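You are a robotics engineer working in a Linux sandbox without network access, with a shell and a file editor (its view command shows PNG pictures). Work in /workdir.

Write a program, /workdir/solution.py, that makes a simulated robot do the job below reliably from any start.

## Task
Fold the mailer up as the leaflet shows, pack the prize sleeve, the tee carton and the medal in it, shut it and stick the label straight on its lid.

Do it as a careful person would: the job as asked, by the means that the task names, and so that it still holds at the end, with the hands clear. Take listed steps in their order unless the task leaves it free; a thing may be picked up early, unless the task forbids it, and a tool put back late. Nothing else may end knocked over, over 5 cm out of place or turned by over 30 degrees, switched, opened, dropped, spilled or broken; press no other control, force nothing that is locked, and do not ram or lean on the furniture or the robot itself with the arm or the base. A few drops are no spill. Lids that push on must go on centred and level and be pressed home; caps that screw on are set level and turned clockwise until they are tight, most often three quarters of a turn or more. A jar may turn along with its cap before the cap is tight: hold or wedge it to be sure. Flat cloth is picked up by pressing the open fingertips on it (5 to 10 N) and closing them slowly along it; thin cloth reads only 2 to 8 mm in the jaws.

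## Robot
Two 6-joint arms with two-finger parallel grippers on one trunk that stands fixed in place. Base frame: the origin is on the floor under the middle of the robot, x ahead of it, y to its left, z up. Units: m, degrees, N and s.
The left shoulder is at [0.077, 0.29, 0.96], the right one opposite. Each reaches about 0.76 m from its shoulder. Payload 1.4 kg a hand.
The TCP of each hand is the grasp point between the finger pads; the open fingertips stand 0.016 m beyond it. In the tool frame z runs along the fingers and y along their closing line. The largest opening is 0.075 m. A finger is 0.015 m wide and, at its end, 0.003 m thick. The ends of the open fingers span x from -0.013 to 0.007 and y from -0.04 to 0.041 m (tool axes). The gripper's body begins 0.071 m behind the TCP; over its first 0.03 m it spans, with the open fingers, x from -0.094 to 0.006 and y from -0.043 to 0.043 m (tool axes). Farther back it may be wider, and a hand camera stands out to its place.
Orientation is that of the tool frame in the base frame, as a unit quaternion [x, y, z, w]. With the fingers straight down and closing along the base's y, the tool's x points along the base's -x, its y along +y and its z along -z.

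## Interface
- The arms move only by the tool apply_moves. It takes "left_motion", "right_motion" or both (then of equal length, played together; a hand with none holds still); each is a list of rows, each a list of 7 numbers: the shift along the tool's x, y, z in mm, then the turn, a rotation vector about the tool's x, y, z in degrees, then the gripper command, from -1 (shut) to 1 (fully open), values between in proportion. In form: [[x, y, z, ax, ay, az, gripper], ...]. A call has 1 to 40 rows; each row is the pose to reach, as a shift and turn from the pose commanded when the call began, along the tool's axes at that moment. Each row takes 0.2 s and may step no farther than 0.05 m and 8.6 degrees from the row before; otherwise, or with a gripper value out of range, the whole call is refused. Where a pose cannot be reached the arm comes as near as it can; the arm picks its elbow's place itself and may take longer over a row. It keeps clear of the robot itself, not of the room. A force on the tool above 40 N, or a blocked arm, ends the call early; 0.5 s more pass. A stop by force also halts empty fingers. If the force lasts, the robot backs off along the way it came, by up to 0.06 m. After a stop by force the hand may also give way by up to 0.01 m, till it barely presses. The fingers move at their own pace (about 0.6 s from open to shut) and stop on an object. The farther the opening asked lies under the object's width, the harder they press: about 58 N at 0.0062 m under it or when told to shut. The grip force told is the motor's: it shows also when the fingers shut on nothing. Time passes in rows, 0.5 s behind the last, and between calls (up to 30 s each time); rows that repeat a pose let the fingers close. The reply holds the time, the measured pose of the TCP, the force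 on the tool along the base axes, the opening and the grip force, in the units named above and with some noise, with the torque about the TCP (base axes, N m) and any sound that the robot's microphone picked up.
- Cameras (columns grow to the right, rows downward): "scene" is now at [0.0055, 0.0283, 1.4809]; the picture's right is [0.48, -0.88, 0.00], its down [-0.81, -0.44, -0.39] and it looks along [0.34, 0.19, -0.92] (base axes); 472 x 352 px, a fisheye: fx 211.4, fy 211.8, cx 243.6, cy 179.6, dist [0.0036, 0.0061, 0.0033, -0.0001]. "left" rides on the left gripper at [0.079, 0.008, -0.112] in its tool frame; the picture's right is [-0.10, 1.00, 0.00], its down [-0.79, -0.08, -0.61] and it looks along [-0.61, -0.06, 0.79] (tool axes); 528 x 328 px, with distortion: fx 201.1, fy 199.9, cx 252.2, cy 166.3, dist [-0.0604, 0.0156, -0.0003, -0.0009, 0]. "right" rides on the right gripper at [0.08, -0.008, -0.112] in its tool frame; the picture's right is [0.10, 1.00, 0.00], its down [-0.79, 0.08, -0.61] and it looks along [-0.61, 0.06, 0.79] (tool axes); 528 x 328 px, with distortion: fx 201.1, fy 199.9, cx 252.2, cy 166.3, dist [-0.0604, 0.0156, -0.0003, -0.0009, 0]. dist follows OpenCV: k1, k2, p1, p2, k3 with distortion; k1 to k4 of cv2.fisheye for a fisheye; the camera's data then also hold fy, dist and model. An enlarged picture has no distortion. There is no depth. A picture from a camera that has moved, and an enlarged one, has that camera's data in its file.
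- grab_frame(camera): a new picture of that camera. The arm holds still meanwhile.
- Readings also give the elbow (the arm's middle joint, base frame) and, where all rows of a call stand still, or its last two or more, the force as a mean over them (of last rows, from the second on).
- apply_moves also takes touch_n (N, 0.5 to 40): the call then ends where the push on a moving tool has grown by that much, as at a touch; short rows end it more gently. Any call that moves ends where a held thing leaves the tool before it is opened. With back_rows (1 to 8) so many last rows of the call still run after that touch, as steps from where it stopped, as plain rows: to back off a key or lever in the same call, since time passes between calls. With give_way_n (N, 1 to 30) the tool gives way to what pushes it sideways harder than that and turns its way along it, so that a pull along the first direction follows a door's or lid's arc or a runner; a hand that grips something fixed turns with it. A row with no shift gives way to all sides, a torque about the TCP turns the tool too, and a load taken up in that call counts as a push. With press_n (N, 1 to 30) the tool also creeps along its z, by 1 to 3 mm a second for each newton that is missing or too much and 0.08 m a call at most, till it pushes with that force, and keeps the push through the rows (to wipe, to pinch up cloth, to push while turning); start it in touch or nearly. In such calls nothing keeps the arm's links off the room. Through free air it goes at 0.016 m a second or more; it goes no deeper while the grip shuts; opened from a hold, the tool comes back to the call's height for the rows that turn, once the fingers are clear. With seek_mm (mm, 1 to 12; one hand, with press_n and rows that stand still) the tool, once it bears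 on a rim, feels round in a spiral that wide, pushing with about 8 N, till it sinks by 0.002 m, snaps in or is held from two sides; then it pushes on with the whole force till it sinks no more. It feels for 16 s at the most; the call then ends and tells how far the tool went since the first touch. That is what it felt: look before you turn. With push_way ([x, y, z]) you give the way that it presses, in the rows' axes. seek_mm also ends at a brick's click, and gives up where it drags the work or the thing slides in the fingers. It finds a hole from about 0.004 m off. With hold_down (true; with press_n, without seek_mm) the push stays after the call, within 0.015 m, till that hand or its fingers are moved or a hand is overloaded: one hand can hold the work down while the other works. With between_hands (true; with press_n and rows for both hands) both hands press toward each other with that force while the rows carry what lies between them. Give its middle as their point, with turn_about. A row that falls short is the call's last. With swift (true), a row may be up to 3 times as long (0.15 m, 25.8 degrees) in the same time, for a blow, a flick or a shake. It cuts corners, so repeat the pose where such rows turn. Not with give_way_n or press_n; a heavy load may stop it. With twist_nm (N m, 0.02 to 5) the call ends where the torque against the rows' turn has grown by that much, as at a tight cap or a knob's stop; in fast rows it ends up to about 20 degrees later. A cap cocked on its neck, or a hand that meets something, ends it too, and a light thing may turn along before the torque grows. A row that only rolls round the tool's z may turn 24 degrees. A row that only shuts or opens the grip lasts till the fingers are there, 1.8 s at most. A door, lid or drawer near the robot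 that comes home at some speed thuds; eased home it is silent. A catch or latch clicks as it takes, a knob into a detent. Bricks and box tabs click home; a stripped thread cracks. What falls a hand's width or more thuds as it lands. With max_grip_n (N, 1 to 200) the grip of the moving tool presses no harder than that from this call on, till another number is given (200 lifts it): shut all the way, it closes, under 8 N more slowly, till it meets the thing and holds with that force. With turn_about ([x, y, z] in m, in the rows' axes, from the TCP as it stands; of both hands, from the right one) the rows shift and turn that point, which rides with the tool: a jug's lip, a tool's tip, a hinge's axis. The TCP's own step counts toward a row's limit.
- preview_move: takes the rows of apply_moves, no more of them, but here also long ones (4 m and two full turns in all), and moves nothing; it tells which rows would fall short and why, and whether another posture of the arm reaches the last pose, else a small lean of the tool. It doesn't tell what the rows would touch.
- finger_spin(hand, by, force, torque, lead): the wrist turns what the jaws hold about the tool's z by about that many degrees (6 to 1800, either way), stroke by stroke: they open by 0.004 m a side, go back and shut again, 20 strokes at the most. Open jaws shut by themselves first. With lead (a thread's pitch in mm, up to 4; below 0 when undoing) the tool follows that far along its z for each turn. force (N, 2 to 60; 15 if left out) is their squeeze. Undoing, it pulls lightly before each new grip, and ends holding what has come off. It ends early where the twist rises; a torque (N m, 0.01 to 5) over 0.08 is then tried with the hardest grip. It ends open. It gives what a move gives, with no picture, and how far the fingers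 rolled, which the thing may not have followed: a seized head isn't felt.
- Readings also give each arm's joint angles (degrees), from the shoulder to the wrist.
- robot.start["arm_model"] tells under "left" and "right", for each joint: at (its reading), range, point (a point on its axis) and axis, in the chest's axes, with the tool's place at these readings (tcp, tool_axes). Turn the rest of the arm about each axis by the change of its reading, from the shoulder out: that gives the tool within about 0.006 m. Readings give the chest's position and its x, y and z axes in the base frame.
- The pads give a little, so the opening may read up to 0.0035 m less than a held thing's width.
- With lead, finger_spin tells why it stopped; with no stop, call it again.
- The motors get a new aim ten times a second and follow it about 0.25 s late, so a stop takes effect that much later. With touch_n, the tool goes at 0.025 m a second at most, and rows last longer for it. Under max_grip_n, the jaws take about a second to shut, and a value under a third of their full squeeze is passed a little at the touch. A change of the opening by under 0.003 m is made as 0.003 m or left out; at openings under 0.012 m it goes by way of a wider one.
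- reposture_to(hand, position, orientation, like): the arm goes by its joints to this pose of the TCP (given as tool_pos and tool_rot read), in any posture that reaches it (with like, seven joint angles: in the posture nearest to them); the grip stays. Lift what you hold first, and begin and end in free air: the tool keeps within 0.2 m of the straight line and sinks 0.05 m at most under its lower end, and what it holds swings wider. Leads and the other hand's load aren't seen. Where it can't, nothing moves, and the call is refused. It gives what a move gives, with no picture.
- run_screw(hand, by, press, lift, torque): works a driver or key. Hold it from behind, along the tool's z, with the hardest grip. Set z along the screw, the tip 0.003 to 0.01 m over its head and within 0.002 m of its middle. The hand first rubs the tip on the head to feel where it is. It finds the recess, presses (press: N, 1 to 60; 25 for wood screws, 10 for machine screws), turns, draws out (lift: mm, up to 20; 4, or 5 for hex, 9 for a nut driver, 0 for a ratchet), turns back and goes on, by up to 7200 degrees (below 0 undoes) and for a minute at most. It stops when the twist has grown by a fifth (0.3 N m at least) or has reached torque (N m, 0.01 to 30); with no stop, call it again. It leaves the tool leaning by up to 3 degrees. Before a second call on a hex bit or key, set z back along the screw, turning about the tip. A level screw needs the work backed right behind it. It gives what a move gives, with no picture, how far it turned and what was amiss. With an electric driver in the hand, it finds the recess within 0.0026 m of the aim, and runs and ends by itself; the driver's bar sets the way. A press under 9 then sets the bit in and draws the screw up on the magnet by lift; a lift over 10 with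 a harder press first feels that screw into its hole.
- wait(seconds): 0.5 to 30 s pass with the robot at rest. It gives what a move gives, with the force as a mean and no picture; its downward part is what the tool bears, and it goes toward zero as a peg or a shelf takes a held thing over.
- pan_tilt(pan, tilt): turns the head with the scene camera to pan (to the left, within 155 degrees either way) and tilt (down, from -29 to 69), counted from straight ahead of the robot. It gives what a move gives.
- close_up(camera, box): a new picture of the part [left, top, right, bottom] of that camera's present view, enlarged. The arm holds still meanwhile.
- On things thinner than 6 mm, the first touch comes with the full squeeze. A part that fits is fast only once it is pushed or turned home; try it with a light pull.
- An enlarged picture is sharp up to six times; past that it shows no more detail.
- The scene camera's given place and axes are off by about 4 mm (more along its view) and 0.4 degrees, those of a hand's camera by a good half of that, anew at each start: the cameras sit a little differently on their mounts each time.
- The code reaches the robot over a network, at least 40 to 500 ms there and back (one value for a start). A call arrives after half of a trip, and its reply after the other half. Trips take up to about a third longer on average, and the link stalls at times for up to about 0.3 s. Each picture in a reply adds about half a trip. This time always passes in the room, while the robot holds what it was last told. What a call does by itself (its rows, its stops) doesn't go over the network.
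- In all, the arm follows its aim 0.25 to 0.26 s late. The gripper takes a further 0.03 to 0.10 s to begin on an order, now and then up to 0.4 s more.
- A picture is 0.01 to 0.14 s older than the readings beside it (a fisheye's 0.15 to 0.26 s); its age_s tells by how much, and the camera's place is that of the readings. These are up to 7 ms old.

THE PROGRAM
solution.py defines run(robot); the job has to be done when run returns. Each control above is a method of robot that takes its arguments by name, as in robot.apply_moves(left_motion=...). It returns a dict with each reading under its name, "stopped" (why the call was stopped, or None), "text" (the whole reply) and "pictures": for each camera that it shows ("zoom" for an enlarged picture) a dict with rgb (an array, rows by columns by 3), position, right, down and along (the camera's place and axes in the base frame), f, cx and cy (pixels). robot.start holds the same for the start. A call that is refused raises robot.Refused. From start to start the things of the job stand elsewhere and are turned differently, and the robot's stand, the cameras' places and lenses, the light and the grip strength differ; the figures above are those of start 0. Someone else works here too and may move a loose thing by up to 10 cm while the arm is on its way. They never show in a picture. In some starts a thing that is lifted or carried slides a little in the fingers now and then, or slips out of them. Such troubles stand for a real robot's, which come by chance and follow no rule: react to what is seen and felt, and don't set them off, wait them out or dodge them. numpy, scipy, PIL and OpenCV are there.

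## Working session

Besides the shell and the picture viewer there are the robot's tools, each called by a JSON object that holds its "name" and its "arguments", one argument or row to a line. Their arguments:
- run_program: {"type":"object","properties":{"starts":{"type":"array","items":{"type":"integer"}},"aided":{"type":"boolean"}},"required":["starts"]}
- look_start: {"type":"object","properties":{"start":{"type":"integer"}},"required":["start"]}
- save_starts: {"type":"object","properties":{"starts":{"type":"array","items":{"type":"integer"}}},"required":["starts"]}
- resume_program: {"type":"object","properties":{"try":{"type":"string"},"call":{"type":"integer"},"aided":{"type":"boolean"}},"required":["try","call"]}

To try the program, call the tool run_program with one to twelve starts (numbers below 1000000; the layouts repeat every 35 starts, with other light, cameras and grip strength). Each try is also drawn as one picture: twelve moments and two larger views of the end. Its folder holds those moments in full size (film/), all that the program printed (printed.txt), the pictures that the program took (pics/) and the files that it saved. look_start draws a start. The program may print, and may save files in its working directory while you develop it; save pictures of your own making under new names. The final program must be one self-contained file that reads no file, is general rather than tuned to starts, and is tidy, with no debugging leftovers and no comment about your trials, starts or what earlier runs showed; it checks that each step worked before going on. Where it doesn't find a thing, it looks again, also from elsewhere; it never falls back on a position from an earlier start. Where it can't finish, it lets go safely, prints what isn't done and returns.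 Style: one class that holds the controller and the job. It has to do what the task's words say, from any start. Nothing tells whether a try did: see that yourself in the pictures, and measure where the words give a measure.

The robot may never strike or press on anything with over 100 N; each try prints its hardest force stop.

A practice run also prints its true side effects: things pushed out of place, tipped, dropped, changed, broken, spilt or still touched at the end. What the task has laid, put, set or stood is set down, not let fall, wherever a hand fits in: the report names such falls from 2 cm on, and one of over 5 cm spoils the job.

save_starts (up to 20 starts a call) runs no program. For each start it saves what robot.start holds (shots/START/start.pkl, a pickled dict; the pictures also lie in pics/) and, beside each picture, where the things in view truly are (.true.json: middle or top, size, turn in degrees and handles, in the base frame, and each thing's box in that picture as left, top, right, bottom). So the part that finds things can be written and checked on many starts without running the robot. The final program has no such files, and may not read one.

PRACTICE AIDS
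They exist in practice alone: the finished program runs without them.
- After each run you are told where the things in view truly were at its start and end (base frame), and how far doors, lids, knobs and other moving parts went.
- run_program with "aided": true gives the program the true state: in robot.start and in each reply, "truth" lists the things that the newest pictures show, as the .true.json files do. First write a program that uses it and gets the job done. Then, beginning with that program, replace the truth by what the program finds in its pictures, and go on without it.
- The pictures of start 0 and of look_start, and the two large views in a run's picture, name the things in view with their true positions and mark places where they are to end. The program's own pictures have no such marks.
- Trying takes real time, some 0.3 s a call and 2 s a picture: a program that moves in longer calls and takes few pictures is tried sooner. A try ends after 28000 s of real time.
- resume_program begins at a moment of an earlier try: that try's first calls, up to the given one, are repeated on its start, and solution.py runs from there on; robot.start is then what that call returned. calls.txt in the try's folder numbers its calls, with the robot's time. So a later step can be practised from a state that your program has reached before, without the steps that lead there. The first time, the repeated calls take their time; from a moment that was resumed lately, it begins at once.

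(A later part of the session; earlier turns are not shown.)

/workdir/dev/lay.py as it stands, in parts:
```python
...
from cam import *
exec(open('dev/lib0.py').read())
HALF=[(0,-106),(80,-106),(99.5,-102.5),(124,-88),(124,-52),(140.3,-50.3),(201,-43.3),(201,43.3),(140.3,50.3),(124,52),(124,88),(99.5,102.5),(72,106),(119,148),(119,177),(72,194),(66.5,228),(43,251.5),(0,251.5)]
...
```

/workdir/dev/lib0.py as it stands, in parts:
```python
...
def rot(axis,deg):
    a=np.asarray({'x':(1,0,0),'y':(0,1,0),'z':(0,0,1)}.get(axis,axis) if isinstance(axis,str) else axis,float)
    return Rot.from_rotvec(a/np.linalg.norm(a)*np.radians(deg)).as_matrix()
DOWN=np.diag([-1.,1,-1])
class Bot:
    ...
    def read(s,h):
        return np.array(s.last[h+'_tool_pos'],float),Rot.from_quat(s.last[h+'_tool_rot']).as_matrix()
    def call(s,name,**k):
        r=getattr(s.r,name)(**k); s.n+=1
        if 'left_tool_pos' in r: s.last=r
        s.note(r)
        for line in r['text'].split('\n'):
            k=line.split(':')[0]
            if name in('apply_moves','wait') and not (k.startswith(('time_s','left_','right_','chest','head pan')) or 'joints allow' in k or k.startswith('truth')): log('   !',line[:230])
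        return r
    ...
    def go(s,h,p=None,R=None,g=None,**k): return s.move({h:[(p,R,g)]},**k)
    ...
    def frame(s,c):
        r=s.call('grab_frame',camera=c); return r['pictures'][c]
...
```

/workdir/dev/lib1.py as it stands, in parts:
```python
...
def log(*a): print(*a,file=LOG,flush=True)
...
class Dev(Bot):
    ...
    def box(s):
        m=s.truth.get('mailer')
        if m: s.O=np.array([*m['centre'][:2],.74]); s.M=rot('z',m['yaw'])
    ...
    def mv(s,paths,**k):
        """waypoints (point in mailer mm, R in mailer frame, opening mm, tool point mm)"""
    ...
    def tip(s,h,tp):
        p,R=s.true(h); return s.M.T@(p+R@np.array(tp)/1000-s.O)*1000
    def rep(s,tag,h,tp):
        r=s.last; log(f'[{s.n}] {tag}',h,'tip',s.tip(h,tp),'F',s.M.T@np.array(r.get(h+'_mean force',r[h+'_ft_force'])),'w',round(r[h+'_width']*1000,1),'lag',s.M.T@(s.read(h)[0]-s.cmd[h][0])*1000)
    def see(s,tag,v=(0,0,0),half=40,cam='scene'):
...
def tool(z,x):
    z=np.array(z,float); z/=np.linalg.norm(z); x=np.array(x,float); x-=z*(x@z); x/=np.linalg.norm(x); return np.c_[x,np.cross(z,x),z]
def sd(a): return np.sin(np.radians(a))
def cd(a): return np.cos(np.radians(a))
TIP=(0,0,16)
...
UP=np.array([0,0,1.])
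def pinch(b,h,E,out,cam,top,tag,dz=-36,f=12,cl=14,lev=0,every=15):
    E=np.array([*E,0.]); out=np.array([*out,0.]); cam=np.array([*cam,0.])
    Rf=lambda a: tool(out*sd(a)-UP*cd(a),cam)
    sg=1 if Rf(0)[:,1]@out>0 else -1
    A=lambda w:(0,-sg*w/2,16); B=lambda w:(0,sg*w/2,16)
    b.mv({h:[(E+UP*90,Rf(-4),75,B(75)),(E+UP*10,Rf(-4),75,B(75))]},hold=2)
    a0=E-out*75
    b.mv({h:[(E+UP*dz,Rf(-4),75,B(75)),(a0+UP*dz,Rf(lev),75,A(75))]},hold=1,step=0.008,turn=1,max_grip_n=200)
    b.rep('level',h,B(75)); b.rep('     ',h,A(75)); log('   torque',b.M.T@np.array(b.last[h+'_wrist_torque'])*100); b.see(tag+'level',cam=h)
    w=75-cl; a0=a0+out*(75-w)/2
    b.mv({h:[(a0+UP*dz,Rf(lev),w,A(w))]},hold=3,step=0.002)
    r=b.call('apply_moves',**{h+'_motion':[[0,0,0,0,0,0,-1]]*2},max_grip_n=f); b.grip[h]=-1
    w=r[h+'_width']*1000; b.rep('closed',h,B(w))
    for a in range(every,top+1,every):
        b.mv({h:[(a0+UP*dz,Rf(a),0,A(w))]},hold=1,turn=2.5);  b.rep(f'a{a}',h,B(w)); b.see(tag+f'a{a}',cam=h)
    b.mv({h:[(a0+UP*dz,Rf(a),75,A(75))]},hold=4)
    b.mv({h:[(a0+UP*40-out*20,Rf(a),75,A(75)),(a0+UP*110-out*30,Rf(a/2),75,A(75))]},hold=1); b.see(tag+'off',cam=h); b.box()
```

View /workdir/t.png

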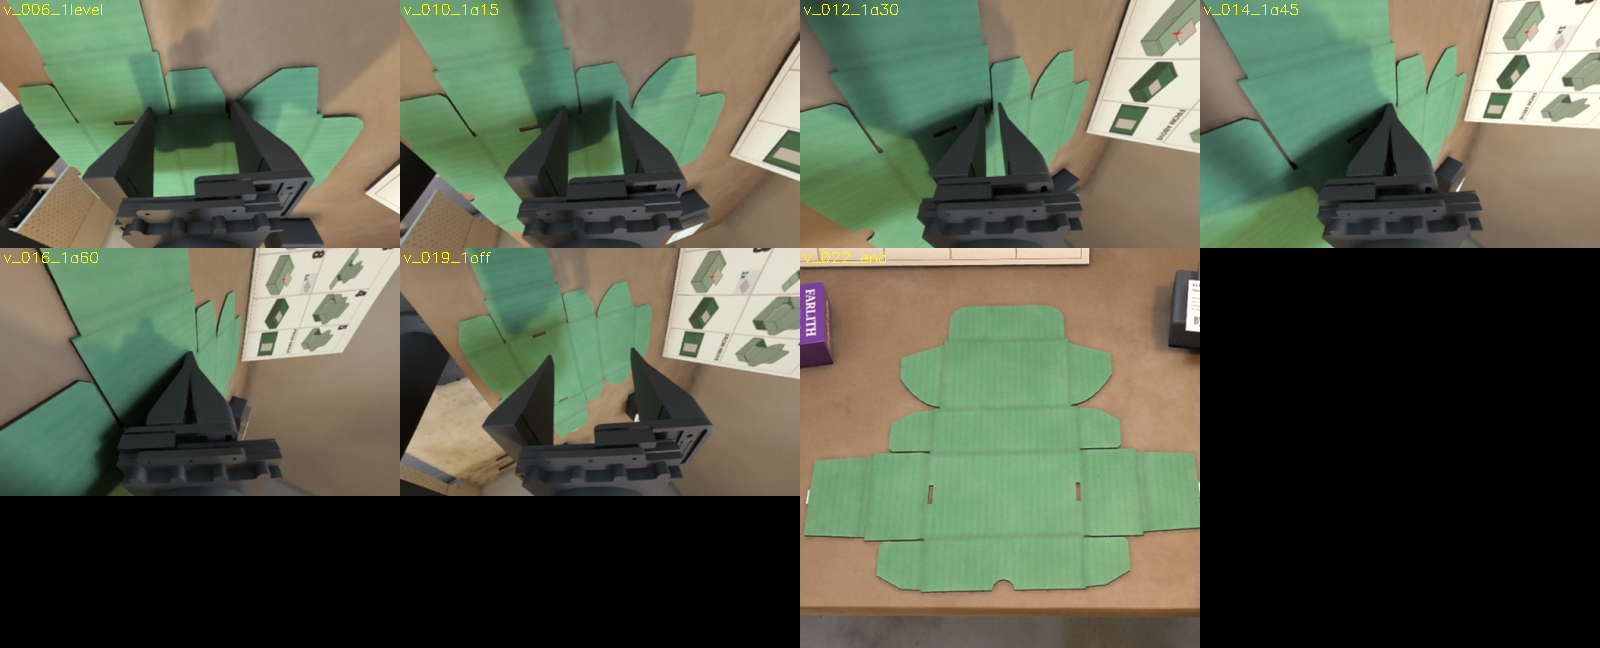

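```bash
cd /workdir; python3 - <<'E'
s=open('dev/lib1.py').read()
a=s.index("    b.rep('level',h,B(75)); b.rep('     ',h,A(75))"); e=s.index("    w=75-cl;")
s=s[:a]+"""    for it in range(4):
        r=b.last; F=(b.M.T@np.array(r[h+'_ft_force']))[2]; t=b.M.T@np.array(r[h+'_wrist_torque']); share=0.5-np.cross(out,UP)@t/(0.075*F)
        log('   lev',round(lev,1),'F',round(F,1),'share on A',round(share,2),'B',b.tip(h,B(75)),'A',b.tip(h,A(75)))
        if 0.35<share<0.7: break
        lev+=np.clip((0.55-share)*4,-2,2)
        b.mv({h:[(a0+UP*dz,Rf(lev),75,A(75))]},hold=2,turn=1)
"""+s[e:]
s=s.replace("for a in range(every,top+1,every):\n        b.mv({h:[(a0+UP*dz,Rf(a),0,A(w))]},hold=1,turn=2.5);","for a in range(every,top+1,every):\n        b.mv({h:[(a0+UP*dz,Rf(a),0,A(w))]},hold=1,turn=2.5);")
s=s.replace("""    r=b.call('apply_moves',**{h+'_motion':[[0,0,0,0,0,0,-1]]*2},max_grip_n=f); b.grip[h]=-1
    w=r[h+'_width']*1000; b.rep('closed',h,B(w))""","""    b.rep('closed',h,B(w)); b.grip[h]=-1
    b.mv({h:[(a0+UP*dz,Rf(lev+4),0,A(w))]},turn=1,max_grip_n=f)
    w=b.last[h+'_width']*1000; b.rep('held',h,B(w)); b.see(tag+'held',cam=h)""")
s=s.replace("b.see(tag+f'a{a}',cam=h)\n    b.mv({h:[(a0+UP*dz,Rf(a),75","b.see(tag+f'a{a}',cam=h)\n        if b.last[h+'_width']<0.03: break\n    b.mv({h:[(a0+UP*dz,Rf(a),75")
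open('dev/lib1.py','w').write(s)
s=open('dev/lib0.py').read()
s=s.replace("or k.startswith('truth'))","or k.startswith('truth'))")
open('dev/lib0.py','w').write(s)
E
cat > dev/e12.py <<'E'
def run(robot):
    b=Dev(robot)
    b.call('pan_tilt',pan=0,tilt=60)
    b.go('right',(0.25,-0.42,1.0)); b.go('left',(0.3,0.3,0.95))
    pinch(b,'left',(-87,108),(0,1),(-1,0),60,'1',lev=-3,cl=12,f=12,dz=-50)
    b.go('left',(0.25,0.42,1.0),DOWN); b.see('end',(0,50,0),50)
E
dev/mk e12
```

```text
(no output)
```

{"name": "run_program", "arguments": {
  "starts": [12],
  "aided": true
}}

```text
start 12: the program ran to its end; ended at 36 s after 22 calls; force stops 0; side effects: none; picture: runs/020_start12/film.png
truly, at the start (base frame, m): mailer middle [0.384, 0.056, 0.741], turned -91.0 degrees; prize sleeve middle [0.609, 0.286, 0.761], turned -170.0 degrees; mailer inside top [0.388, 0.056, 0.743], turned -91.0 degrees; tee carton middle [0.455, 0.383, 0.749], turned 111.0 degrees; medal middle [0.355, -0.209, 0.749], turned -172.0 degrees; label middle [0.602, -0.17, 0.804], turned -97.0 degrees; mailer right front ear middle [0.307, -0.044, 0.741], turned to -0.0 degrees (shut 90.0, open 0.0); mailer right outer wall middle [0.383, -0.056, 0.741], turned to -0.0 degrees (shut 90.0, open 0.0); mailer right wall top middle [0.383, -0.088, 0.741], turned to -0.0 degrees (shut 90.0, open 0.0); mailer front wall middle [0.307, 0.057, 0.741], turned to 0.0 degrees (shut 90.0, open 0.0); mailer right inner wall middle [0.382, -0.119, 0.741], turned to -0.0 degrees (shut 90.0, open 0.0); mailer right back ear middle [0.459, -0.046, 0.741], turned to 0.0 degrees (shut 90.0, open 0.0); mailer left front ear middle [0.309, 0.158, 0.741], turned to -0.0 degrees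 (shut 90.0, open 0.0); mailer back wall middle [0.462, 0.055, 0.741], turned to -0.0 degrees (shut 90.0, open 0.0); mailer left outer wall middle [0.385, 0.168, 0.741], turned to -0.0 degrees (shut 90.0, open 0.0); mailer right lid wing middle [0.537, -0.038, 0.741], turned to 0.0 degrees (shut 90.0, open 0.0)
truly, at the end (base frame, m): mailer middle [0.407, 0.053, 0.742], turned -88.0 degrees; prize sleeve middle [0.609, 0.286, 0.761], turned -170.0 degrees; mailer inside top [0.411, 0.053, 0.743], turned -88.0 degrees; tee carton middle [0.455, 0.383, 0.749], turned 111.0 degrees; medal middle [0.355, -0.209, 0.749], turned -172.0 degrees; label middle [0.602, -0.17, 0.804], turned -97.0 degrees; mailer left inner wall middle [0.401, 0.228, 0.742], turned to 0.0 degrees (shut 90.0, open 0.0); mailer left wall top middle [0.402, 0.197, 0.742], turned to 0.0 degrees (shut 90.0, open 0.0); mailer left front ear middle [0.328, 0.152, 0.742], turned to 0.1 degrees (shut 90.0, open 0.0); mailer left outer wall middle [0.403, 0.165, 0.742], turned to 0.0 degrees (shut 90.0, open 0.0); mailer right inner wall middle [0.413, -0.121, 0.742], turned to 0.0 degrees (shut 90.0, open 0.0); mailer left back ear middle [0.48, 0.157, 0.742], turned to 1.3 degrees (shut 90.0, open 0.0); mailer right wall top middle [0.412, -0.09, 0.742], turned to 0.0 degrees (shut 90.0, open 0.0)
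truly, parts that move: mailer right front ear turns from 90 (shut) to 0 (open) degrees: -0 at the start, -0 to -0 on the way, -0 at the end; mailer right outer wall turns from 90 (shut) to 0 (open) degrees: -0 at the start, -0 to -0 on the way, -0 at the end; mailer right wall top turns from 90 (shut) to 0 (open) degrees: -0 at the start, -0 to -0 on the way, 0 at the end; mailer front wall turns from 90 (shut) to 0 (open) degrees: 0 at the start, 0 to 0.1 on the way, 0.1 at the end; mailer right inner wall turns from 90 (shut) to 0 (open) degrees: -0 at the start, -0 to -0 on the way, 0 at the end; mailer right back ear turns from 90 (shut) to 0 (open) degrees: 0 at the start, 0 to 0 on the way, 0 at the end; mailer left front ear turns from 90 (shut) to 0 (open) degrees: -0 at the start, -0 to 0.1 on the way, 0.1 at the end; mailer back wall turns from 90 (shut) to 0 (open) degrees: -0 at the start, -0 to 3.8 on the way, 0 at the end
```

```bash
cd /workdir; dev/lg 4 400
```

```text
   lev -3 F 18.6 share on A 0.12 B [-89.3 109.4  -6.3] A [-88.5  34.5  -3.3]
   lev -1.3 F 19.7 share on A 1.07 B [-89.4 109.7  -4.9] A [-88.8  34.7  -3.4]
   lev -3.3 F 17.8 share on A 0.09 B [-89.5 109.7  -6.4] A [-88.8  34.8  -3.4]
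   lev -1.4 F 19.6 share on A 1.09 B [-89.5 109.8  -5.3] A [-88.8  34.8  -3.3]
[10] closed left tip [-89.1 105.1  -6.2] F [-0.3 -2.4 17. ] w 64.8 lag [-1.2  3.  47.1]
[11] held left tip [-88.6 105.9  -2.6] F [ 0.7  0.7 21.7] w 64.6 lag [-1.   3.2 46.9]
[12] see 1held (([-0.,  2.,  2.]), -91.0, 0) B=4
[13] a15 left tip [-86.7 103.6  12.9] F [ 0.7 -6.4 22.4] w 49.9 lag [ 0.8  2.4 45.9]
[14] see 1a15 (([-0.1,  4. ,  2. ]), -91.0, 0)
[15] a30 left tip [-82.3 117.4  22.9] F [ 0.1 -2.8 10.2] w 12.7 lag [ 5.5 23.8 36.1]
[16] see 1a30 (([ 2.3, 39. ,  2. ]), -93.0, 0)
[19] see 1off (([ 2.6, 23. ,  2. ]), -88.0, 0)
[22] see end (([0., 0., 2.]), -88.0, 0)
```

View /workdir/t.png

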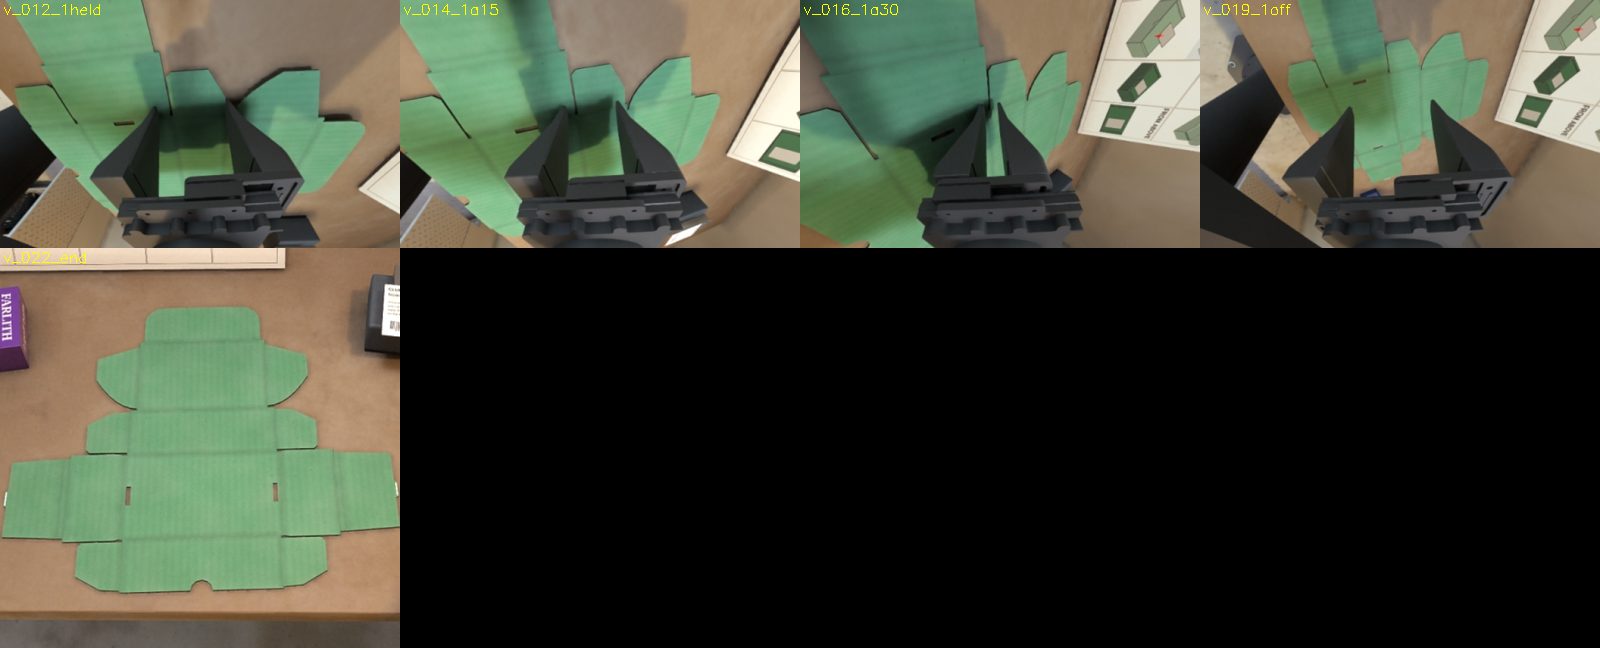

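```bash
cd /workdir; python3 - <<'E'
s=open('dev/lib1.py').read()
a=s.index("def pinch(")
s=s[:a]+'''def pinch(b,h,E,out,cam,top,tag,dz=-50,f=14,cl=12,lev=-2.3,turn=8):
    E=np.array([*E,0.]); out=np.array([*out,0.]); cam=np.array([*cam,0.])
    Rf=lambda a: tool(out*sd(a)-UP*cd(a),cam)
    sg=1 if Rf(0)[:,1]@out>0 else -1
    A=lambda w:(0,-sg*w/2,16); B=lambda w:(0,sg*w/2,16)
    b.mv({h:[(E+UP*90,Rf(lev),75,B(75)),(E+UP*10,Rf(lev),75,B(75))]},hold=2)
    a0=E-out*75
    b.mv({h:[(a0+UP*dz,Rf(lev),75,A(75))]},hold=2,step=0.012,turn=1,max_grip_n=200)
    for it in range(5):
        r=b.last; F=(b.M.T@np.array(r[h+'_ft_force']))[2]; t=b.M.T@np.array(r[h+'_wrist_torque']); share=0.5-np.cross(out,UP)@t/(0.075*F)
        log('   lev',round(lev,1),'F',round(F,1),'share on A',round(share,2),'B',b.tip(h,B(75)),'A',b.tip(h,A(75)))
        if 0.35<share<0.8: break
        lev+=np.clip((0.6-share)*1.7,-1.5,1.5)
        b.mv({h:[(a0+UP*dz,Rf(lev),75,A(75))]},hold=2,turn=1)
    w=75-cl; a0=a0+out*(75-w)/2
    b.mv({h:[(a0+UP*dz,Rf(lev),w,A(w))]},hold=1,step=0.002)
    b.rep('closed',h,B(w)); b.grip[h]=-1
    b.mv({h:[(a0+UP*dz,Rf(lev+1),0,A(w)),(a0+UP*dz,Rf(top),0,A(w))]},turn=turn,max_grip_n=f)
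    b.rep('top',h,B(w)); b.see(tag+'top',cam=h)
    a=top
    b.mv({h:[(a0+UP*dz,Rf(a),75,A(75))]},hold=4)
    b.mv({h:[(a0+UP*40-out*20,Rf(a),75,A(75)),(a0+UP*110-out*30,Rf(a/2),75,A(75))]},hold=1); b.see(tag+'off',cam=h); b.box()
'''
open('dev/lib1.py','w').write(s)
E
cat > dev/e12.py <<'E'
def run(robot):
    b=Dev(robot)
    b.call('pan_tilt',pan=0,tilt=60)
    b.go('right',(0.25,-0.42,1.0)); b.go('left',(0.3,0.3,0.95))
    pinch(b,'left',(-87,108),(0,1),(-1,0),55,'1')
    b.go('left',(0.25,0.42,1.0),DOWN); b.see('end',(0,50,0),50)
E
dev/mk e12
```

```text
(no output)
```

{"name": "run_program", "arguments": {
  "starts": [12],
  "aided": true
}}

```text
start 12: the program ran to its end; ended at 27 s after 15 calls; force stops 1, the hardest at 40 N; side effects: none; picture: runs/021_start12/film.png
truly, at the start (base frame, m): mailer middle [0.384, 0.056, 0.741], turned -91.0 degrees; prize sleeve middle [0.609, 0.286, 0.761], turned -170.0 degrees; mailer inside top [0.388, 0.056, 0.743], turned -91.0 degrees; tee carton middle [0.455, 0.383, 0.749], turned 111.0 degrees; medal middle [0.355, -0.209, 0.749], turned -172.0 degrees; label middle [0.602, -0.17, 0.804], turned -97.0 degrees; mailer right front ear middle [0.307, -0.044, 0.741], turned to -0.0 degrees (shut 90.0, open 0.0); mailer right outer wall middle [0.383, -0.056, 0.741], turned to -0.0 degrees (shut 90.0, open 0.0); mailer right wall top middle [0.383, -0.088, 0.741], turned to -0.0 degrees (shut 90.0, open 0.0); mailer front wall middle [0.307, 0.057, 0.741], turned to 0.0 degrees (shut 90.0, open 0.0); mailer right inner wall middle [0.382, -0.119, 0.741], turned to -0.0 degrees (shut 90.0, open 0.0); mailer right back ear middle [0.459, -0.046, 0.741], turned to 0.0 degrees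 (shut 90.0, open 0.0); mailer left front ear middle [0.309, 0.158, 0.741], turned to -0.0 degrees (shut 90.0, open 0.0); mailer back wall middle [0.462, 0.055, 0.741], turned to -0.0 degrees (shut 90.0, open 0.0); mailer left outer wall middle [0.385, 0.168, 0.741], turned to -0.0 degrees (shut 90.0, open 0.0); mailer right lid wing middle [0.537, -0.038, 0.741], turned to 0.0 degrees (shut 90.0, open 0.0)
truly, at the end (base frame, m): mailer middle [0.404, 0.046, 0.741], turned -86.0 degrees; prize sleeve middle [0.609, 0.286, 0.761], turned -170.0 degrees; mailer inside top [0.408, 0.046, 0.743], turned -86.0 degrees; tee carton middle [0.455, 0.383, 0.749], turned 111.0 degrees; medal middle [0.355, -0.209, 0.749], turned -172.0 degrees; label middle [0.602, -0.17, 0.804], turned -97.0 degrees; mailer left inner wall middle [0.391, 0.22, 0.742], turned to 0.0 degrees (shut 90.0, open 0.0); mailer left wall top middle [0.394, 0.19, 0.742], turned to 0.0 degrees (shut 90.0, open 0.0); mailer left front ear middle [0.321, 0.141, 0.742], turned to 0.2 degrees (shut 90.0, open 0.0); mailer left outer wall middle [0.396, 0.158, 0.742], turned to 0.0 degrees (shut 90.0, open 0.0); mailer right inner wall middle [0.417, -0.128, 0.742], turned to 0.0 degrees (shut 90.0, open 0.0); mailer left back ear middle [0.473, 0.153, 0.742], turned to 0.7 degrees (shut 90.0, open 0.0); mailer right wall top middle [0.415, -0.097, 0.742], turned to 0.0 degrees (shut 90.0, open 0.0); mailer right front ear middle [0.336, -0.06, 0.742], turned to 0.0 degrees (shut 90.0, open 0.0)
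truly, parts that move: mailer right front ear turns from 90 (shut) to 0 (open) degrees: -0 at the start, -0 to -0 on the way, 0 at the end; mailer right outer wall turns from 90 (shut) to 0 (open) degrees: -0 at the start, -0 to -0 on the way, 0 at the end; mailer right wall top turns from 90 (shut) to 0 (open) degrees: -0 at the start, -0 to -0 on the way, 0 at the end; mailer front wall turns from 90 (shut) to 0 (open) degrees: 0 at the start, 0 to 0.1 on the way, 0.1 at the end; mailer right inner wall turns from 90 (shut) to 0 (open) degrees: -0 at the start, -0 to -0 on the way, 0 at the end; mailer right back ear turns from 90 (shut) to 0 (open) degrees: 0 at the start, 0 to 0 on the way, 0 at the end; mailer left front ear turns from 90 (shut) to 0 (open) degrees: -0 at the start, -0 to 0.2 on the way, 0.2 at the end; mailer back wall turns from 90 (shut) to 0 (open) degrees: -0 at the start, -0 to 0.3 on the way, 0 at the end
```

```bash
cd /workdir; dev/lg 4 400
```

```text
   lev -2.3 F 18.9 share on A 0.89 B [-88.5 108.6  -6.1] A [-87.9  33.7  -3.4]
   lev -2.8 F 17.9 share on A 0.46 B [-88.9 109.   -6.2] A [-88.4  34.   -3.3]
[7] closed left tip [-88.7 103.5  -6. ] F [-0.6 -2.5 18.8] w 64.6 lag [-1.1  1.5 46.9]
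   ! stops so far: 1, the hardest at 40 N
   ! stopped in row 7 (left hand): the force on the tool passed its limit at 40 N (the readings are from after the stop); the commanded pose is now the measured one
[8] top left tip [-87.6 101.9  30. ] F [-0.9  0.7  0.8] w 56.5 lag [0. 0. 0.]
[9] see 1top (([ 0.7, 15. ,  2. ]), -91.0, 0)
   ! stops so far: 1, the hardest at 40 N
   ! stops so far: 1, the hardest at 40 N
[12] see 1off (([ 9.6, 20.2,  1. ]), -86.0, 0)
   ! stops so far: 1, the hardest at 40 N
[15] see end (([0., 0., 1.]), -86.0, 0)
```

```bash
cd /workdir; sed -i "s/or k.startswith('truth'))/or k.startswith(('truth','stops so far')))/" dev/lib0.py; cat > dev/e13.py <<'E'
def run(robot):
    b=Dev(robot); h='left'
    b.go('right',(0.25,-0.42,1.0)); b.go(h,(0.33,0.3,0.95),DOWN,1); b.see('0',half=60); b.box()
    R=tool((0.15,0,-1),(0,-1,0))
    b.mv({h:[((-156,10,110),R,50,TIP),((-152,10,25),R,50,TIP)]},hold=2,max_grip_n=200)
    b.mv({h:[((-152,10,25),R,0,TIP)]},hold=4); b.see('grip',half=60); b.rep('grip',h,TIP); log(b.last['left_finger_force'])
    for z in (45,65,95,135):
        b.mv({h:[((-152,10,z),R,0,TIP)]},hold=4,step=0.01); b.see(f'z{z}',half=60); b.rep('z',h,TIP)
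        log({t['name'][7:]:(t['centre'][2],t.get('now')) for t in b.last['truth'] if t['name'].startswith('mailer')})
    b.see('cam',cam='right')
E
dev/mk e13
```

```text
(no output)
```

{"name": "resume_program", "arguments": {
  "try": "017_start12",
  "call": 51,
  "aided": true
}}

```text
start 12: the program crashed; ended at 128 s after 9 calls; force stops 0; side effects: pz box left inner is still touched; picture: runs/022_start12/film.png
truly, at the start (base frame, m): mailer middle [0.384, 0.056, 0.741], turned -91.0 degrees; prize sleeve middle [0.609, 0.286, 0.761], turned -170.0 degrees; mailer inside top [0.388, 0.056, 0.743], turned -91.0 degrees; tee carton middle [0.455, 0.383, 0.749], turned 111.0 degrees; medal middle [0.355, -0.209, 0.749], turned -172.0 degrees; label middle [0.602, -0.17, 0.804], turned -97.0 degrees; mailer right front ear middle [0.307, -0.044, 0.741], turned to -0.0 degrees (shut 90.0, open 0.0); mailer right outer wall middle [0.383, -0.056, 0.741], turned to -0.0 degrees (shut 90.0, open 0.0); mailer right wall top middle [0.383, -0.088, 0.741], turned to -0.0 degrees (shut 90.0, open 0.0); mailer front wall middle [0.307, 0.057, 0.741], turned to 0.0 degrees (shut 90.0, open 0.0); mailer right inner wall middle [0.382, -0.119, 0.741], turned to -0.0 degrees (shut 90.0, open 0.0); mailer right back ear middle [0.459, -0.046, 0.741], turned to 0.0 degrees (shut 90.0, open 0.0); mailer left front ear middle [0.309, 0.158, 0.741], turned to -0.0 degrees (shut 90.0, open 0.0); mailer back wall middle [0.462, 0.055, 0.741], turned to -0.0 degrees (shut 90.0, open 0.0); mailer left outer wall middle [0.385, 0.168, 0.741], turned to -0.0 degrees (shut 90.0, open 0.0); mailer right lid wing middle [0.537, -0.038, 0.741], turned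 to 0.0 degrees (shut 90.0, open 0.0)
truly, at the end (base frame, m): mailer middle [0.369, 0.066, 0.748], turned -96.0 degrees; prize sleeve middle [0.609, 0.286, 0.761], turned -170.0 degrees; mailer inside top [0.373, 0.065, 0.75], turned -96.0 degrees; tee carton middle [0.455, 0.383, 0.749], turned 111.0 degrees; medal middle [0.355, -0.209, 0.749], turned -172.0 degrees; label middle [0.602, -0.17, 0.804], turned -97.0 degrees; mailer left inner wall middle [0.385, 0.215, 0.785], turned to 59.1 degrees (shut 90.0, open 0.0); mailer left wall top middle [0.384, 0.208, 0.757], turned to 18.6 degrees (shut 90.0, open 0.0); mailer left outer wall middle [0.381, 0.177, 0.754], turned to 0.6 degrees (shut 90.0, open 0.0); mailer left back ear middle [0.455, 0.158, 0.752], turned to 0.1 degrees (shut 90.0, open 0.0); mailer left front ear middle [0.304, 0.174, 0.754], turned to 0.0 degrees (shut 90.0, open 0.0); mailer left lid wing middle [0.531, 0.141, 0.751], turned to 0.1 degrees (shut 90.0, open 0.0); mailer back wall middle [0.446, 0.057, 0.748], turned to 0.1 degrees (shut 90.0, open 0.0); mailer front wall middle [0.292, 0.074, 0.749], turned to 0.0 degrees (shut 90.0, open 0.0); mailer lid middle [0.522, 0.049, 0.747], turned to 0.0 degrees (shut 90.0, open 0.0); mailer right back ear middle [0.434, -0.043, 0.743], turned to 0.1 degrees (shut 90.0, open 0.0)
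truly, parts that move: mailer right front ear turns from 90 (shut) to 0 (open) degrees: -0 at the start, -0 to -0 on the way, 0 at the end; mailer right outer wall turns from 90 (shut) to 0 (open) degrees: -0 at the start, -0 to 0.1 on the way, 0 at the end; mailer right wall top turns from 90 (shut) to 0 (open) degrees: -0 at the start, -0 to -0 on the way, -0 at the end; mailer front wall turns from 90 (shut) to 0 (open) degrees: 0 at the start, 0 to 0 on the way, 0 at the end; mailer right inner wall turns from 90 (shut) to 0 (open) degrees: -0 at the start, -0 to -0 on the way, -0 at the end; mailer right back ear turns from 90 (shut) to 0 (open) degrees: 0 at the start, 0 to 0.1 on the way, 0.1 at the end; mailer left front ear turns from 90 (shut) to 0 (open) degrees: -0 at the start, -0 to -0 on the way, 0 at the end; mailer back wall turns from 90 (shut) to 0 (open) degrees: -0 at the start, -0 to 0.2 on the way, 0.1 at the end
Traceback (most recent call last):
  File "solution.py", line 229, in run
    log({t['name'][7:]:(t['centre'][2],t.get('now')) for t in b.last['truth'] if t['name'].startswith('mailer')})
                        ~^^^^^^^^^^
KeyError: 'centre'
```

```bash
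cd /workdir; dev/lg 4 400
```

```text
[4] see 0 (([0., 0., 2.]), -97.0, 0) Li=61 Lt=20
[7] see grip (([-1.4,  2.9,  2. ]), -96.0, 0) Li=62 Lt=19
[7] grip left tip [-151.5   11.7   27. ] F [-0.1  1.2  1.1] w 1.9 lag [0.3 1.4 1.9]
58.6
[9] see z45 (([-2. , -0.2,  8. ]), -96.0, 3) Li=59 Lt=19
[9] z left tip [-151.8    8.4   41.4] F [-0.1 -0.1 -0.8] w 1.9 lag [ 0.  -1.7 -3.7]
```

View /workdir/t.png

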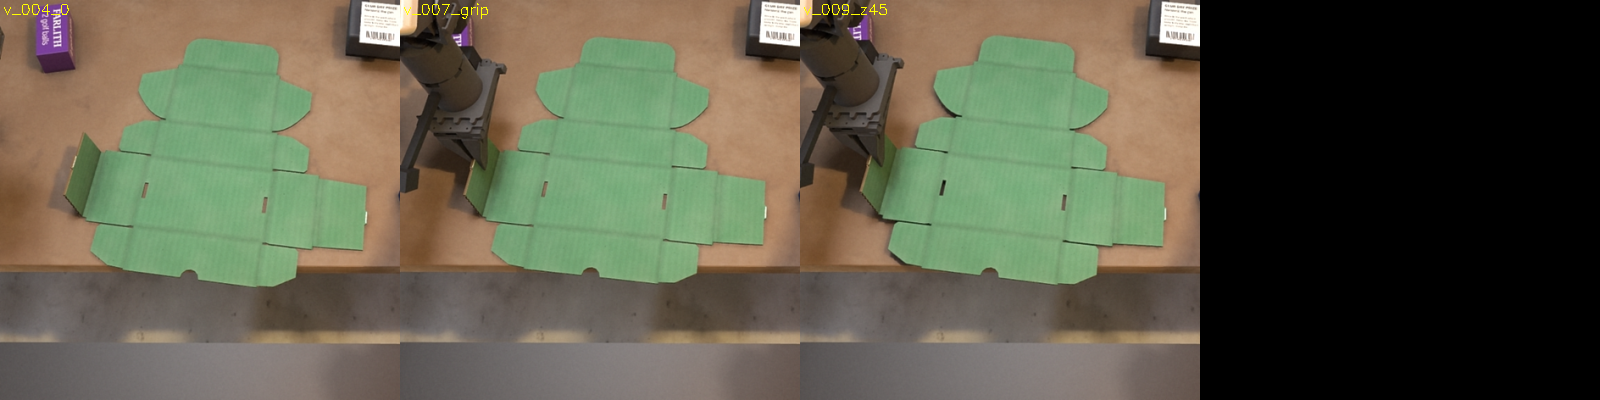

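```bash
cd /workdir; sed -i "s/(t\['centre'\]\[2\],t.get('now'))/(t.get('centre',[0,0,0])[2],t.get('now'))/; s/(45,65,95,135)/(65,95,135)/" dev/e13.py; dev/mk e13
```

```text
(no output)
```

{"name": "resume_program", "arguments": {
  "try": "017_start12",
  "call": 51,
  "aided": true
}}

```text
start 12: the program ran to its end; ended at 134 s after 14 calls; force stops 0; side effects: pz box left inner is still touched; picture: runs/023_start12/film.png
truly, at the start (base frame, m): mailer middle [0.384, 0.056, 0.741], turned -91.0 degrees; prize sleeve middle [0.609, 0.286, 0.761], turned -170.0 degrees; mailer inside top [0.388, 0.056, 0.743], turned -91.0 degrees; tee carton middle [0.455, 0.383, 0.749], turned 111.0 degrees; medal middle [0.355, -0.209, 0.749], turned -172.0 degrees; label middle [0.602, -0.17, 0.804], turned -97.0 degrees; mailer right front ear middle [0.307, -0.044, 0.741], turned to -0.0 degrees (shut 90.0, open 0.0); mailer right outer wall middle [0.383, -0.056, 0.741], turned to -0.0 degrees (shut 90.0, open 0.0); mailer right wall top middle [0.383, -0.088, 0.741], turned to -0.0 degrees (shut 90.0, open 0.0); mailer front wall middle [0.307, 0.057, 0.741], turned to 0.0 degrees (shut 90.0, open 0.0); mailer right inner wall middle [0.382, -0.119, 0.741], turned to -0.0 degrees (shut 90.0, open 0.0); mailer right back ear middle [0.459, -0.046, 0.741], turned to 0.0 degrees (shut 90.0, open 0.0); mailer left front ear middle [0.309, 0.158, 0.741], turned to -0.0 degrees (shut 90.0, open 0.0); mailer back wall middle [0.462, 0.055, 0.741], turned to -0.0 degrees (shut 90.0, open 0.0); mailer left outer wall middle [0.385, 0.168, 0.741], turned to -0.0 degrees (shut 90.0, open 0.0); mailer right lid wing middle [0.537, -0.038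, 0.741], turned to 0.0 degrees (shut 90.0, open 0.0)
truly, at the end (base frame, m): mailer middle [0.368, 0.072, 0.8], turned -96.0 degrees; prize sleeve middle [0.609, 0.286, 0.761], turned -170.0 degrees; mailer inside top [0.372, 0.071, 0.801], turned -96.0 degrees; tee carton middle [0.455, 0.383, 0.749], turned 111.0 degrees; medal middle [0.355, -0.209, 0.749], turned -172.0 degrees; label middle [0.602, -0.17, 0.804], turned -97.0 degrees; mailer left inner wall middle [0.384, 0.214, 0.874], turned to 46.6 degrees (shut 90.0, open 0.0); mailer left wall top middle [0.383, 0.208, 0.845], turned to 16.0 degrees (shut 90.0, open 0.0); mailer left outer wall middle [0.379, 0.178, 0.834], turned to 0.6 degrees (shut 90.0, open 0.0); mailer left back ear middle [0.454, 0.16, 0.829], turned to 0.1 degrees (shut 90.0, open 0.0); mailer left front ear middle [0.303, 0.176, 0.832], turned to 0.0 degrees (shut 90.0, open 0.0); mailer left lid wing middle [0.53, 0.143, 0.826], turned to 0.1 degrees (shut 90.0, open 0.0); mailer back wall middle [0.445, 0.064, 0.798], turned to 0.2 degrees (shut 90.0, open 0.0); mailer front wall middle [0.291, 0.08, 0.801], turned to 0.0 degrees (shut 90.0, open 0.0); mailer lid middle [0.52, 0.056, 0.797], turned to 0.1 degrees (shut 90.0, open 0.0); mailer tuck flap middle [0.592, 0.048, 0.796], turned to 0.0 degrees (shut 90.0, open 0.0)
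truly, parts that move: mailer right front ear turns from 90 (shut) to 0 (open) degrees: -0 at the start, -0 to -0 on the way, 0 at the end; mailer right outer wall turns from 90 (shut) to 0 (open) degrees: -0 at the start, -0 to -0 on the way, 0 at the end; mailer right wall top turns from 90 (shut) to 0 (open) degrees: -0 at the start, -0 to -0 on the way, -0 at the end; mailer front wall turns from 90 (shut) to 0 (open) degrees: 0 at the start, 0 to 0 on the way, 0 at the end; mailer right inner wall turns from 90 (shut) to 0 (open) degrees: -0 at the start, -0 to -0 on the way, -0 at the end; mailer right back ear turns from 90 (shut) to 0 (open) degrees: 0 at the start, 0 to 0.1 on the way, 0.1 at the end; mailer left front ear turns from 90 (shut) to 0 (open) degrees: -0 at the start, -0 to -0 on the way, 0 at the end; mailer back wall turns from 90 (shut) to 0 (open) degrees: -0 at the start, -0 to 0.2 on the way, 0.2 at the end
```

```bash
cd /workdir; dev/lg 3 400 | tail -9
```

```text
[9] z left tip [-151.4    8.3   60.7] F [ 0.2 -0.3 -0.6] w 1.9 lag [ 0.4 -1.8 -4.4]
{'': (0.759, None), 'inside': (0, None), 'left inner wall': (0.804, 55.8), 'left wall top': (0.775, 18.6), 'left outer wall': (0.771, 0.6), 'left back ear': (0.768, 0.1), 'left front ear': (0.771, 0.0), 'left lid wing': (0.766, 0.1), 'back wall': (0.758, 0.2), 'front wall': (0.76, 0.0), 'lid': (0.757, 0.1), 'tuck flap': (0.756, 0.0)}
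[11] see z95 (([-2.7, -2.4, 36. ]), -96.0, 11) Li=52 Lt=18
[11] z left tip [-151.7    8.4   91. ] F [ 0.2  0.2 -1. ] w 1.9 lag [ 0.1 -1.6 -4. ]
{'': (0.776, None), 'inside': (0, None), 'left inner wall': (0.834, 51.8), 'left wall top': (0.805, 17.6), 'left outer wall': (0.798, 0.6), 'left back ear': (0.794, 0.1), 'left front ear': (0.797, 0.0), 'left lid wing': (0.792, 0.1), 'back wall': (0.775, 0.2), 'front wall': (0.778, 0.0), 'lid': (0.774, 0.1), 'tuck flap': (0.773, 0.0)}
[13] see z135 (([-7.8, -2. , 60. ]), -96.0, 18) Li=47 Lt=16
[13] z left tip [-151.7    8.7  130.7] F [-0.  -0.3 -0.8] w 1.9 lag [ 0.1 -1.3 -4.3]
{'': (0.8, None), 'inside': (0, None), 'left inner wall': (0.874, 46.6), 'left wall top': (0.845, 16.0), 'left outer wall': (0.834, 0.6), 'left back ear': (0.829, 0.1), 'left front ear': (0.832, 0.0), 'left lid wing': (0.826, 0.1), 'back wall': (0.798, 0.2), 'front wall': (0.801, 0.0), 'lid': (0.797, 0.1), 'tuck flap': (0.796, 0.0)}
[14] see cam (([-7.8, -2. , 60. ]), -96.0, 18) Li=47 Lt=16
```

```bash
cd /workdir; cat > dev/e14.py <<'E'
def trial(b,h,E,out,cam,name,xz=0,f=None,cl=12,dz=-40,want=0.6,lev=-2.3):
    E=np.array([*E,0.]); out=np.array([*out,0.]); cam=np.array([*cam,0.])
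    Rf=lambda a: tool(out*sd(a)-UP*cd(a),cam)@rot('y',xz)
    sg=1 if Rf(0)[:,1]@out>0 else -1
    A=lambda w:(0,-sg*w/2,16); B=lambda w:(0,sg*w/2,16)
    b.mv({h:[(E+UP*20,Rf(lev),75,B(75))]},hold=1)
    a0=E-out*75
    b.mv({h:[(a0+UP*dz,Rf(lev),75,A(75))]},hold=2,step=0.012,turn=1,max_grip_n=200)
    for it in range(5):
        r=b.last; F=(b.M.T@np.array(r[h+'_ft_force']))[2]; t=b.M.T@np.array(r[h+'_wrist_torque']); share=0.5-np.cross(out,UP)@t/(0.075*F)
        if abs(share-want)<0.2: break
        lev+=np.clip((want-share)*1.7,-1.5,1.5)
        b.mv({h:[(a0+UP*dz,Rf(lev),75,A(75))]},hold=2,turn=1)
    w=75-cl; a0=a0+out*(75-w)/2; z0=b.tip(h,A(75))[2]
    b.mv({h:[(a0+UP*dz,Rf(lev),w,A(w))]},hold=1,step=0.002)
    line=f'xz {xz} f {f} cl {cl} lev {lev:.1f} F {F:.0f} share {share:.2f} zA {z0:.1f}|'
    if f: b.grip[h]=-1; b.call('apply_moves',**{h+'_motion':[[0,0,0,0,0,0,-1]]},max_grip_n=f)
    d0=b.tip(h,B(w))[2]-b.tip(h,A(w))[2]
    for a in (0,2,5,9,14,14):
        if a: b.mv({h:[(a0+UP*dz,Rf(lev+a),0 if f else w,A(w))]},turn=2)
        b.frame(h); T={t['name']:t for t in b.last['truth']}; wn=b.last[h+'_width']*1000
        up=sum(T['mailer '+n]['now']*l for n,l in name)/57.3
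        line+=f" {b.tip(h,B(wn))[2]-b.tip(h,A(wn))[2]-d0:.1f}/{up:.1f} w{wn:.1f} g{b.last[h+'_finger_force']:.0f};"
        if wn<52: break
    log(line)
    b.mv({h:[(a0+UP*dz,Rf(lev+a),75,A(75))]},hold=1)
    b.mv({h:[(a0+UP*25,Rf(0),75,A(75))]},hold=1); b.frame(h); b.box()
def run(robot):
    b=Dev(robot)
    b.call('pan_tilt',pan=0,tilt=60)
    b.go('right',(0.25,-0.42,1.0)); b.go('left',(0.3,0.3,0.95))
    RL=tool((0.15,0.1,-1),(-0.6,-1,0))
    b.mv({'left':[((-30,30,120),RL,0,TIP),((-30,30,12),RL,0,TIP),((-30,30,-12),RL,0,TIP),((-30,70,-12),RL,0,TIP),((-30,66,-8),RL,0,TIP),((-30,66,40),RL,1,TIP)]},hold=2,step=0.01)
    b.frame('left'); b.box()
    N=[('front wall',57)]
    for k in (dict(),dict(xz=8),dict(xz=-8),dict(want=1.0),dict(f=8),dict(f=16),dict(xz=20,f=12),dict(xz=-20,f=12),dict(dz=-18)):
        trial(b,'left',(-50,-111),(0,-1),(-1,0),N,**k)
E
dev/mk e14
```

```text
(no output)
```

{"name": "run_program", "arguments": {
  "starts": [12],
  "aided": true
}}

```text
start 12: the program ran to its end; ended at 187 s after 166 calls; force stops 3, the hardest at 46 N; side effects: none; picture: runs/024_start12/film.png
truly, at the start (base frame, m): mailer middle [0.384, 0.056, 0.741], turned -91.0 degrees; prize sleeve middle [0.609, 0.286, 0.761], turned -170.0 degrees; mailer inside top [0.388, 0.056, 0.743], turned -91.0 degrees; tee carton middle [0.455, 0.383, 0.749], turned 111.0 degrees; medal middle [0.355, -0.209, 0.749], turned -172.0 degrees; label middle [0.602, -0.17, 0.804], turned -97.0 degrees; mailer right front ear middle [0.307, -0.044, 0.741], turned to -0.0 degrees (shut 90.0, open 0.0); mailer right outer wall middle [0.383, -0.056, 0.741], turned to -0.0 degrees (shut 90.0, open 0.0); mailer right wall top middle [0.383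, -0.088, 0.741], turned to -0.0 degrees (shut 90.0, open 0.0); mailer front wall middle [0.307, 0.057, 0.741], turned to 0.0 degrees (shut 90.0, open 0.0); mailer right inner wall middle [0.382, -0.119, 0.741], turned to -0.0 degrees (shut 90.0, open 0.0); mailer right back ear middle [0.459, -0.046, 0.741], turned to 0.0 degrees (shut 90.0, open 0.0); mailer left front ear middle [0.309, 0.158, 0.741], turned to -0.0 degrees (shut 90.0, open 0.0); mailer back wall middle [0.462, 0.055, 0.741], turned to -0.0 degrees (shut 90.0, open 0.0); mailer left outer wall middle [0.385, 0.168, 0.741], turned to -0.0 degrees (shut 90.0, open 0.0); mailer right lid wing middle [0.537, -0.038, 0.741], turned to 0.0 degrees (shut 90.0, open 0.0)
truly, at the end (base frame, m): mailer middle [0.432, 0.054, 0.742], turned -92.0 degrees; prize sleeve middle [0.609, 0.286, 0.761], turned -170.0 degrees; mailer inside top [0.436, 0.054, 0.743], turned -92.0 degrees; medal middle [0.355, -0.209, 0.749], turned -172.0 degrees; label middle [0.602, -0.17, 0.804], turned -97.0 degrees; mailer front wall middle [0.355, 0.057, 0.745], turned to 7.5 degrees (shut 90.0, open 0.0); mailer left front ear middle [0.36, 0.158, 0.745], turned to 0.8 degrees (shut 90.0, open 0.0); mailer left outer wall middle [0.436, 0.166, 0.742], turned to 0.2 degrees (shut 90.0, open 0.0); mailer left inner wall middle [0.438, 0.229, 0.742], turned to -0.0 degrees (shut 90.0, open 0.0); mailer right front ear middle [0.353, -0.044, 0.745], turned to 0.0 degrees (shut 90.0, open 0.0); mailer left back ear middle [0.512, 0.152, 0.742], turned to 0.1 degrees (shut 90.0, open 0.0); mailer back wall middle [0.51, 0.051, 0.742], turned to -0.0 degrees (shut 90.0, open 0.0); mailer right outer wall middle [0.428, -0.058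, 0.742], turned to 0.2 degrees (shut 90.0, open 0.0); mailer right wall top middle [0.427, -0.09, 0.742], turned to -0.0 degrees (shut 90.0, open 0.0); mailer right back ear middle [0.505, -0.05, 0.742], turned to 0.1 degrees (shut 90.0, open 0.0); mailer left lid wing middle [0.589, 0.141, 0.742], turned to 0.0 degrees (shut 90.0, open 0.0)
truly, parts that move: mailer right front ear turns from 90 (shut) to 0 (open) degrees: -0 at the start, -0 to -0 on the way, 0 at the end; mailer right outer wall turns from 90 (shut) to 0 (open) degrees: -0 at the start, -0 to 0.2 on the way, 0.2 at the end; mailer right wall top turns from 90 (shut) to 0 (open) degrees: -0 at the start, -0 to -0 on the way, -0 at the end; mailer front wall turns from 90 (shut) to 0 (open) degrees: 0 at the start, 0 to 21.7 on the way, 7.5 at the end; mailer right inner wall turns from 90 (shut) to 0 (open) degrees: -0 at the start, -0 to -0 on the way, -0 at the end; mailer right back ear turns from 90 (shut) to 0 (open) degrees: 0 at the start, 0 to 0.1 on the way, 0.1 at the end; mailer left front ear turns from 90 (shut) to 0 (open) degrees: -0 at the start, -0 to 0.8 on the way, 0.8 at the end; mailer back wall turns from 90 (shut) to 0 (open) degrees: -0 at the start, -0.3 to -0 on the way, -0 at the end
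```

```bash
cd /workdir; dev/lg
```

```text
xz 0 f None cl 12 lev -1.6 F 24 share 0.50 zA -2.8| -0.1/0.0 w64.6 g12; 1.0/1.0 w64.6 g12; 4.5/4.6 w64.6 g11; 9.0/9.5 w64.3 g9; 15.1/15.8 w64.0 g8; 15.0/15.8 w64.0 g8;
xz 8 f None cl 12 lev -0.9 F 22 share 0.53 zA -2.2| -0.0/0.8 w64.3 g8; 1.0/1.6 w64.3 g7; 4.2/4.8 w64.2 g8; 8.5/9.4 w64.0 g6; 15.0/16.1 w63.8 g5; 15.0/16.1 w63.8 g4;
xz -8 f None cl 12 lev -1.6 F 28 share 0.62 zA -2.6| -0.1/2.1 w65.7 g15; 1.0/3.2 w65.5 g15; 5.0/7.2 w65.5 g14; 9.4/11.7 w65.3 g12; 15.0/17.7 w65.0 g10; 15.0/17.7 w65.0 g10;
xz 0 f None cl 12 lev -0.4 F 23 share 0.92 zA -3.0| -0.1/3.5 w66.5 g23; 2.1/5.7 w65.5 g17; 5.1/8.9 w65.3 g16; 10.1/14.2 w65.0 g14; 16.1/17.5 w64.8 g12; 16.0/17.5 w64.6 g12;
xz 0 f 8 cl 12 lev -1.7 F 25 share 0.46 zA -2.9| -0.1/4.1 w64.5 g8; 0.8/4.8 w64.3 g8; 4.5/8.7 w64.3 g7; 9.1/12.4 w64.0 g6; 14.6/18.3 w63.8 g3; 14.6/18.3 w63.8 g4;
xz 0 f 16 cl 12 lev -1.6 F 26 share 0.43 zA -2.7| -0.1/5.1 w65.3 g15; 1.1/6.1 w65.3 g14; 4.7/10.0 w65.1 g13; 9.4/14.9 w64.8 g12; 15.5/21.6 w63.3 g12; 15.5/21.6 w63.3 g11;
xz 20 f 12 cl 12 lev -0.8 F 17 share 0.53 zA -0.4| 0.0/6.4 w62.1 g7; 1.4/7.7 w59.7 g10; 4.3/10.5 w59.5 g9; 8.5/15.0 w59.5 g9; 13.8/21.1 w56.5 g8; 13.8/21.1 w56.5 g8;
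   ! stopped in row 8 (left hand): the force on the tool passed its limit at 44 N (the readings are from after the stop); the commanded pose is now the measured one
   ! stopped in row 21 (left hand): the force on the tool passed its limit at 46 N (the readings are from after the stop); the commanded pose is now the measured one
xz -20 f 12 cl 12 lev -2.3 F 4 share 0.76 zA 1.1| 0.6/11.1 w43.0 g10;
   ! stopped in row 3 (left hand): the force on the tool passed its limit at 42 N (the readings are from after the stop); the commanded pose is now the measured one
xz 0 f None cl 12 lev -0.7 F 9 share 0.40 zA -1.8| -0.0/7.9 w63.1 g2; 1.3/9.2 w63.1 g2; 4.8/12.6 w63.1 g1; 9.0/15.8 w63.1 g1; 15.0/17.6 w63.1 g1; 15.0/17.5 w63.1 g1;
```

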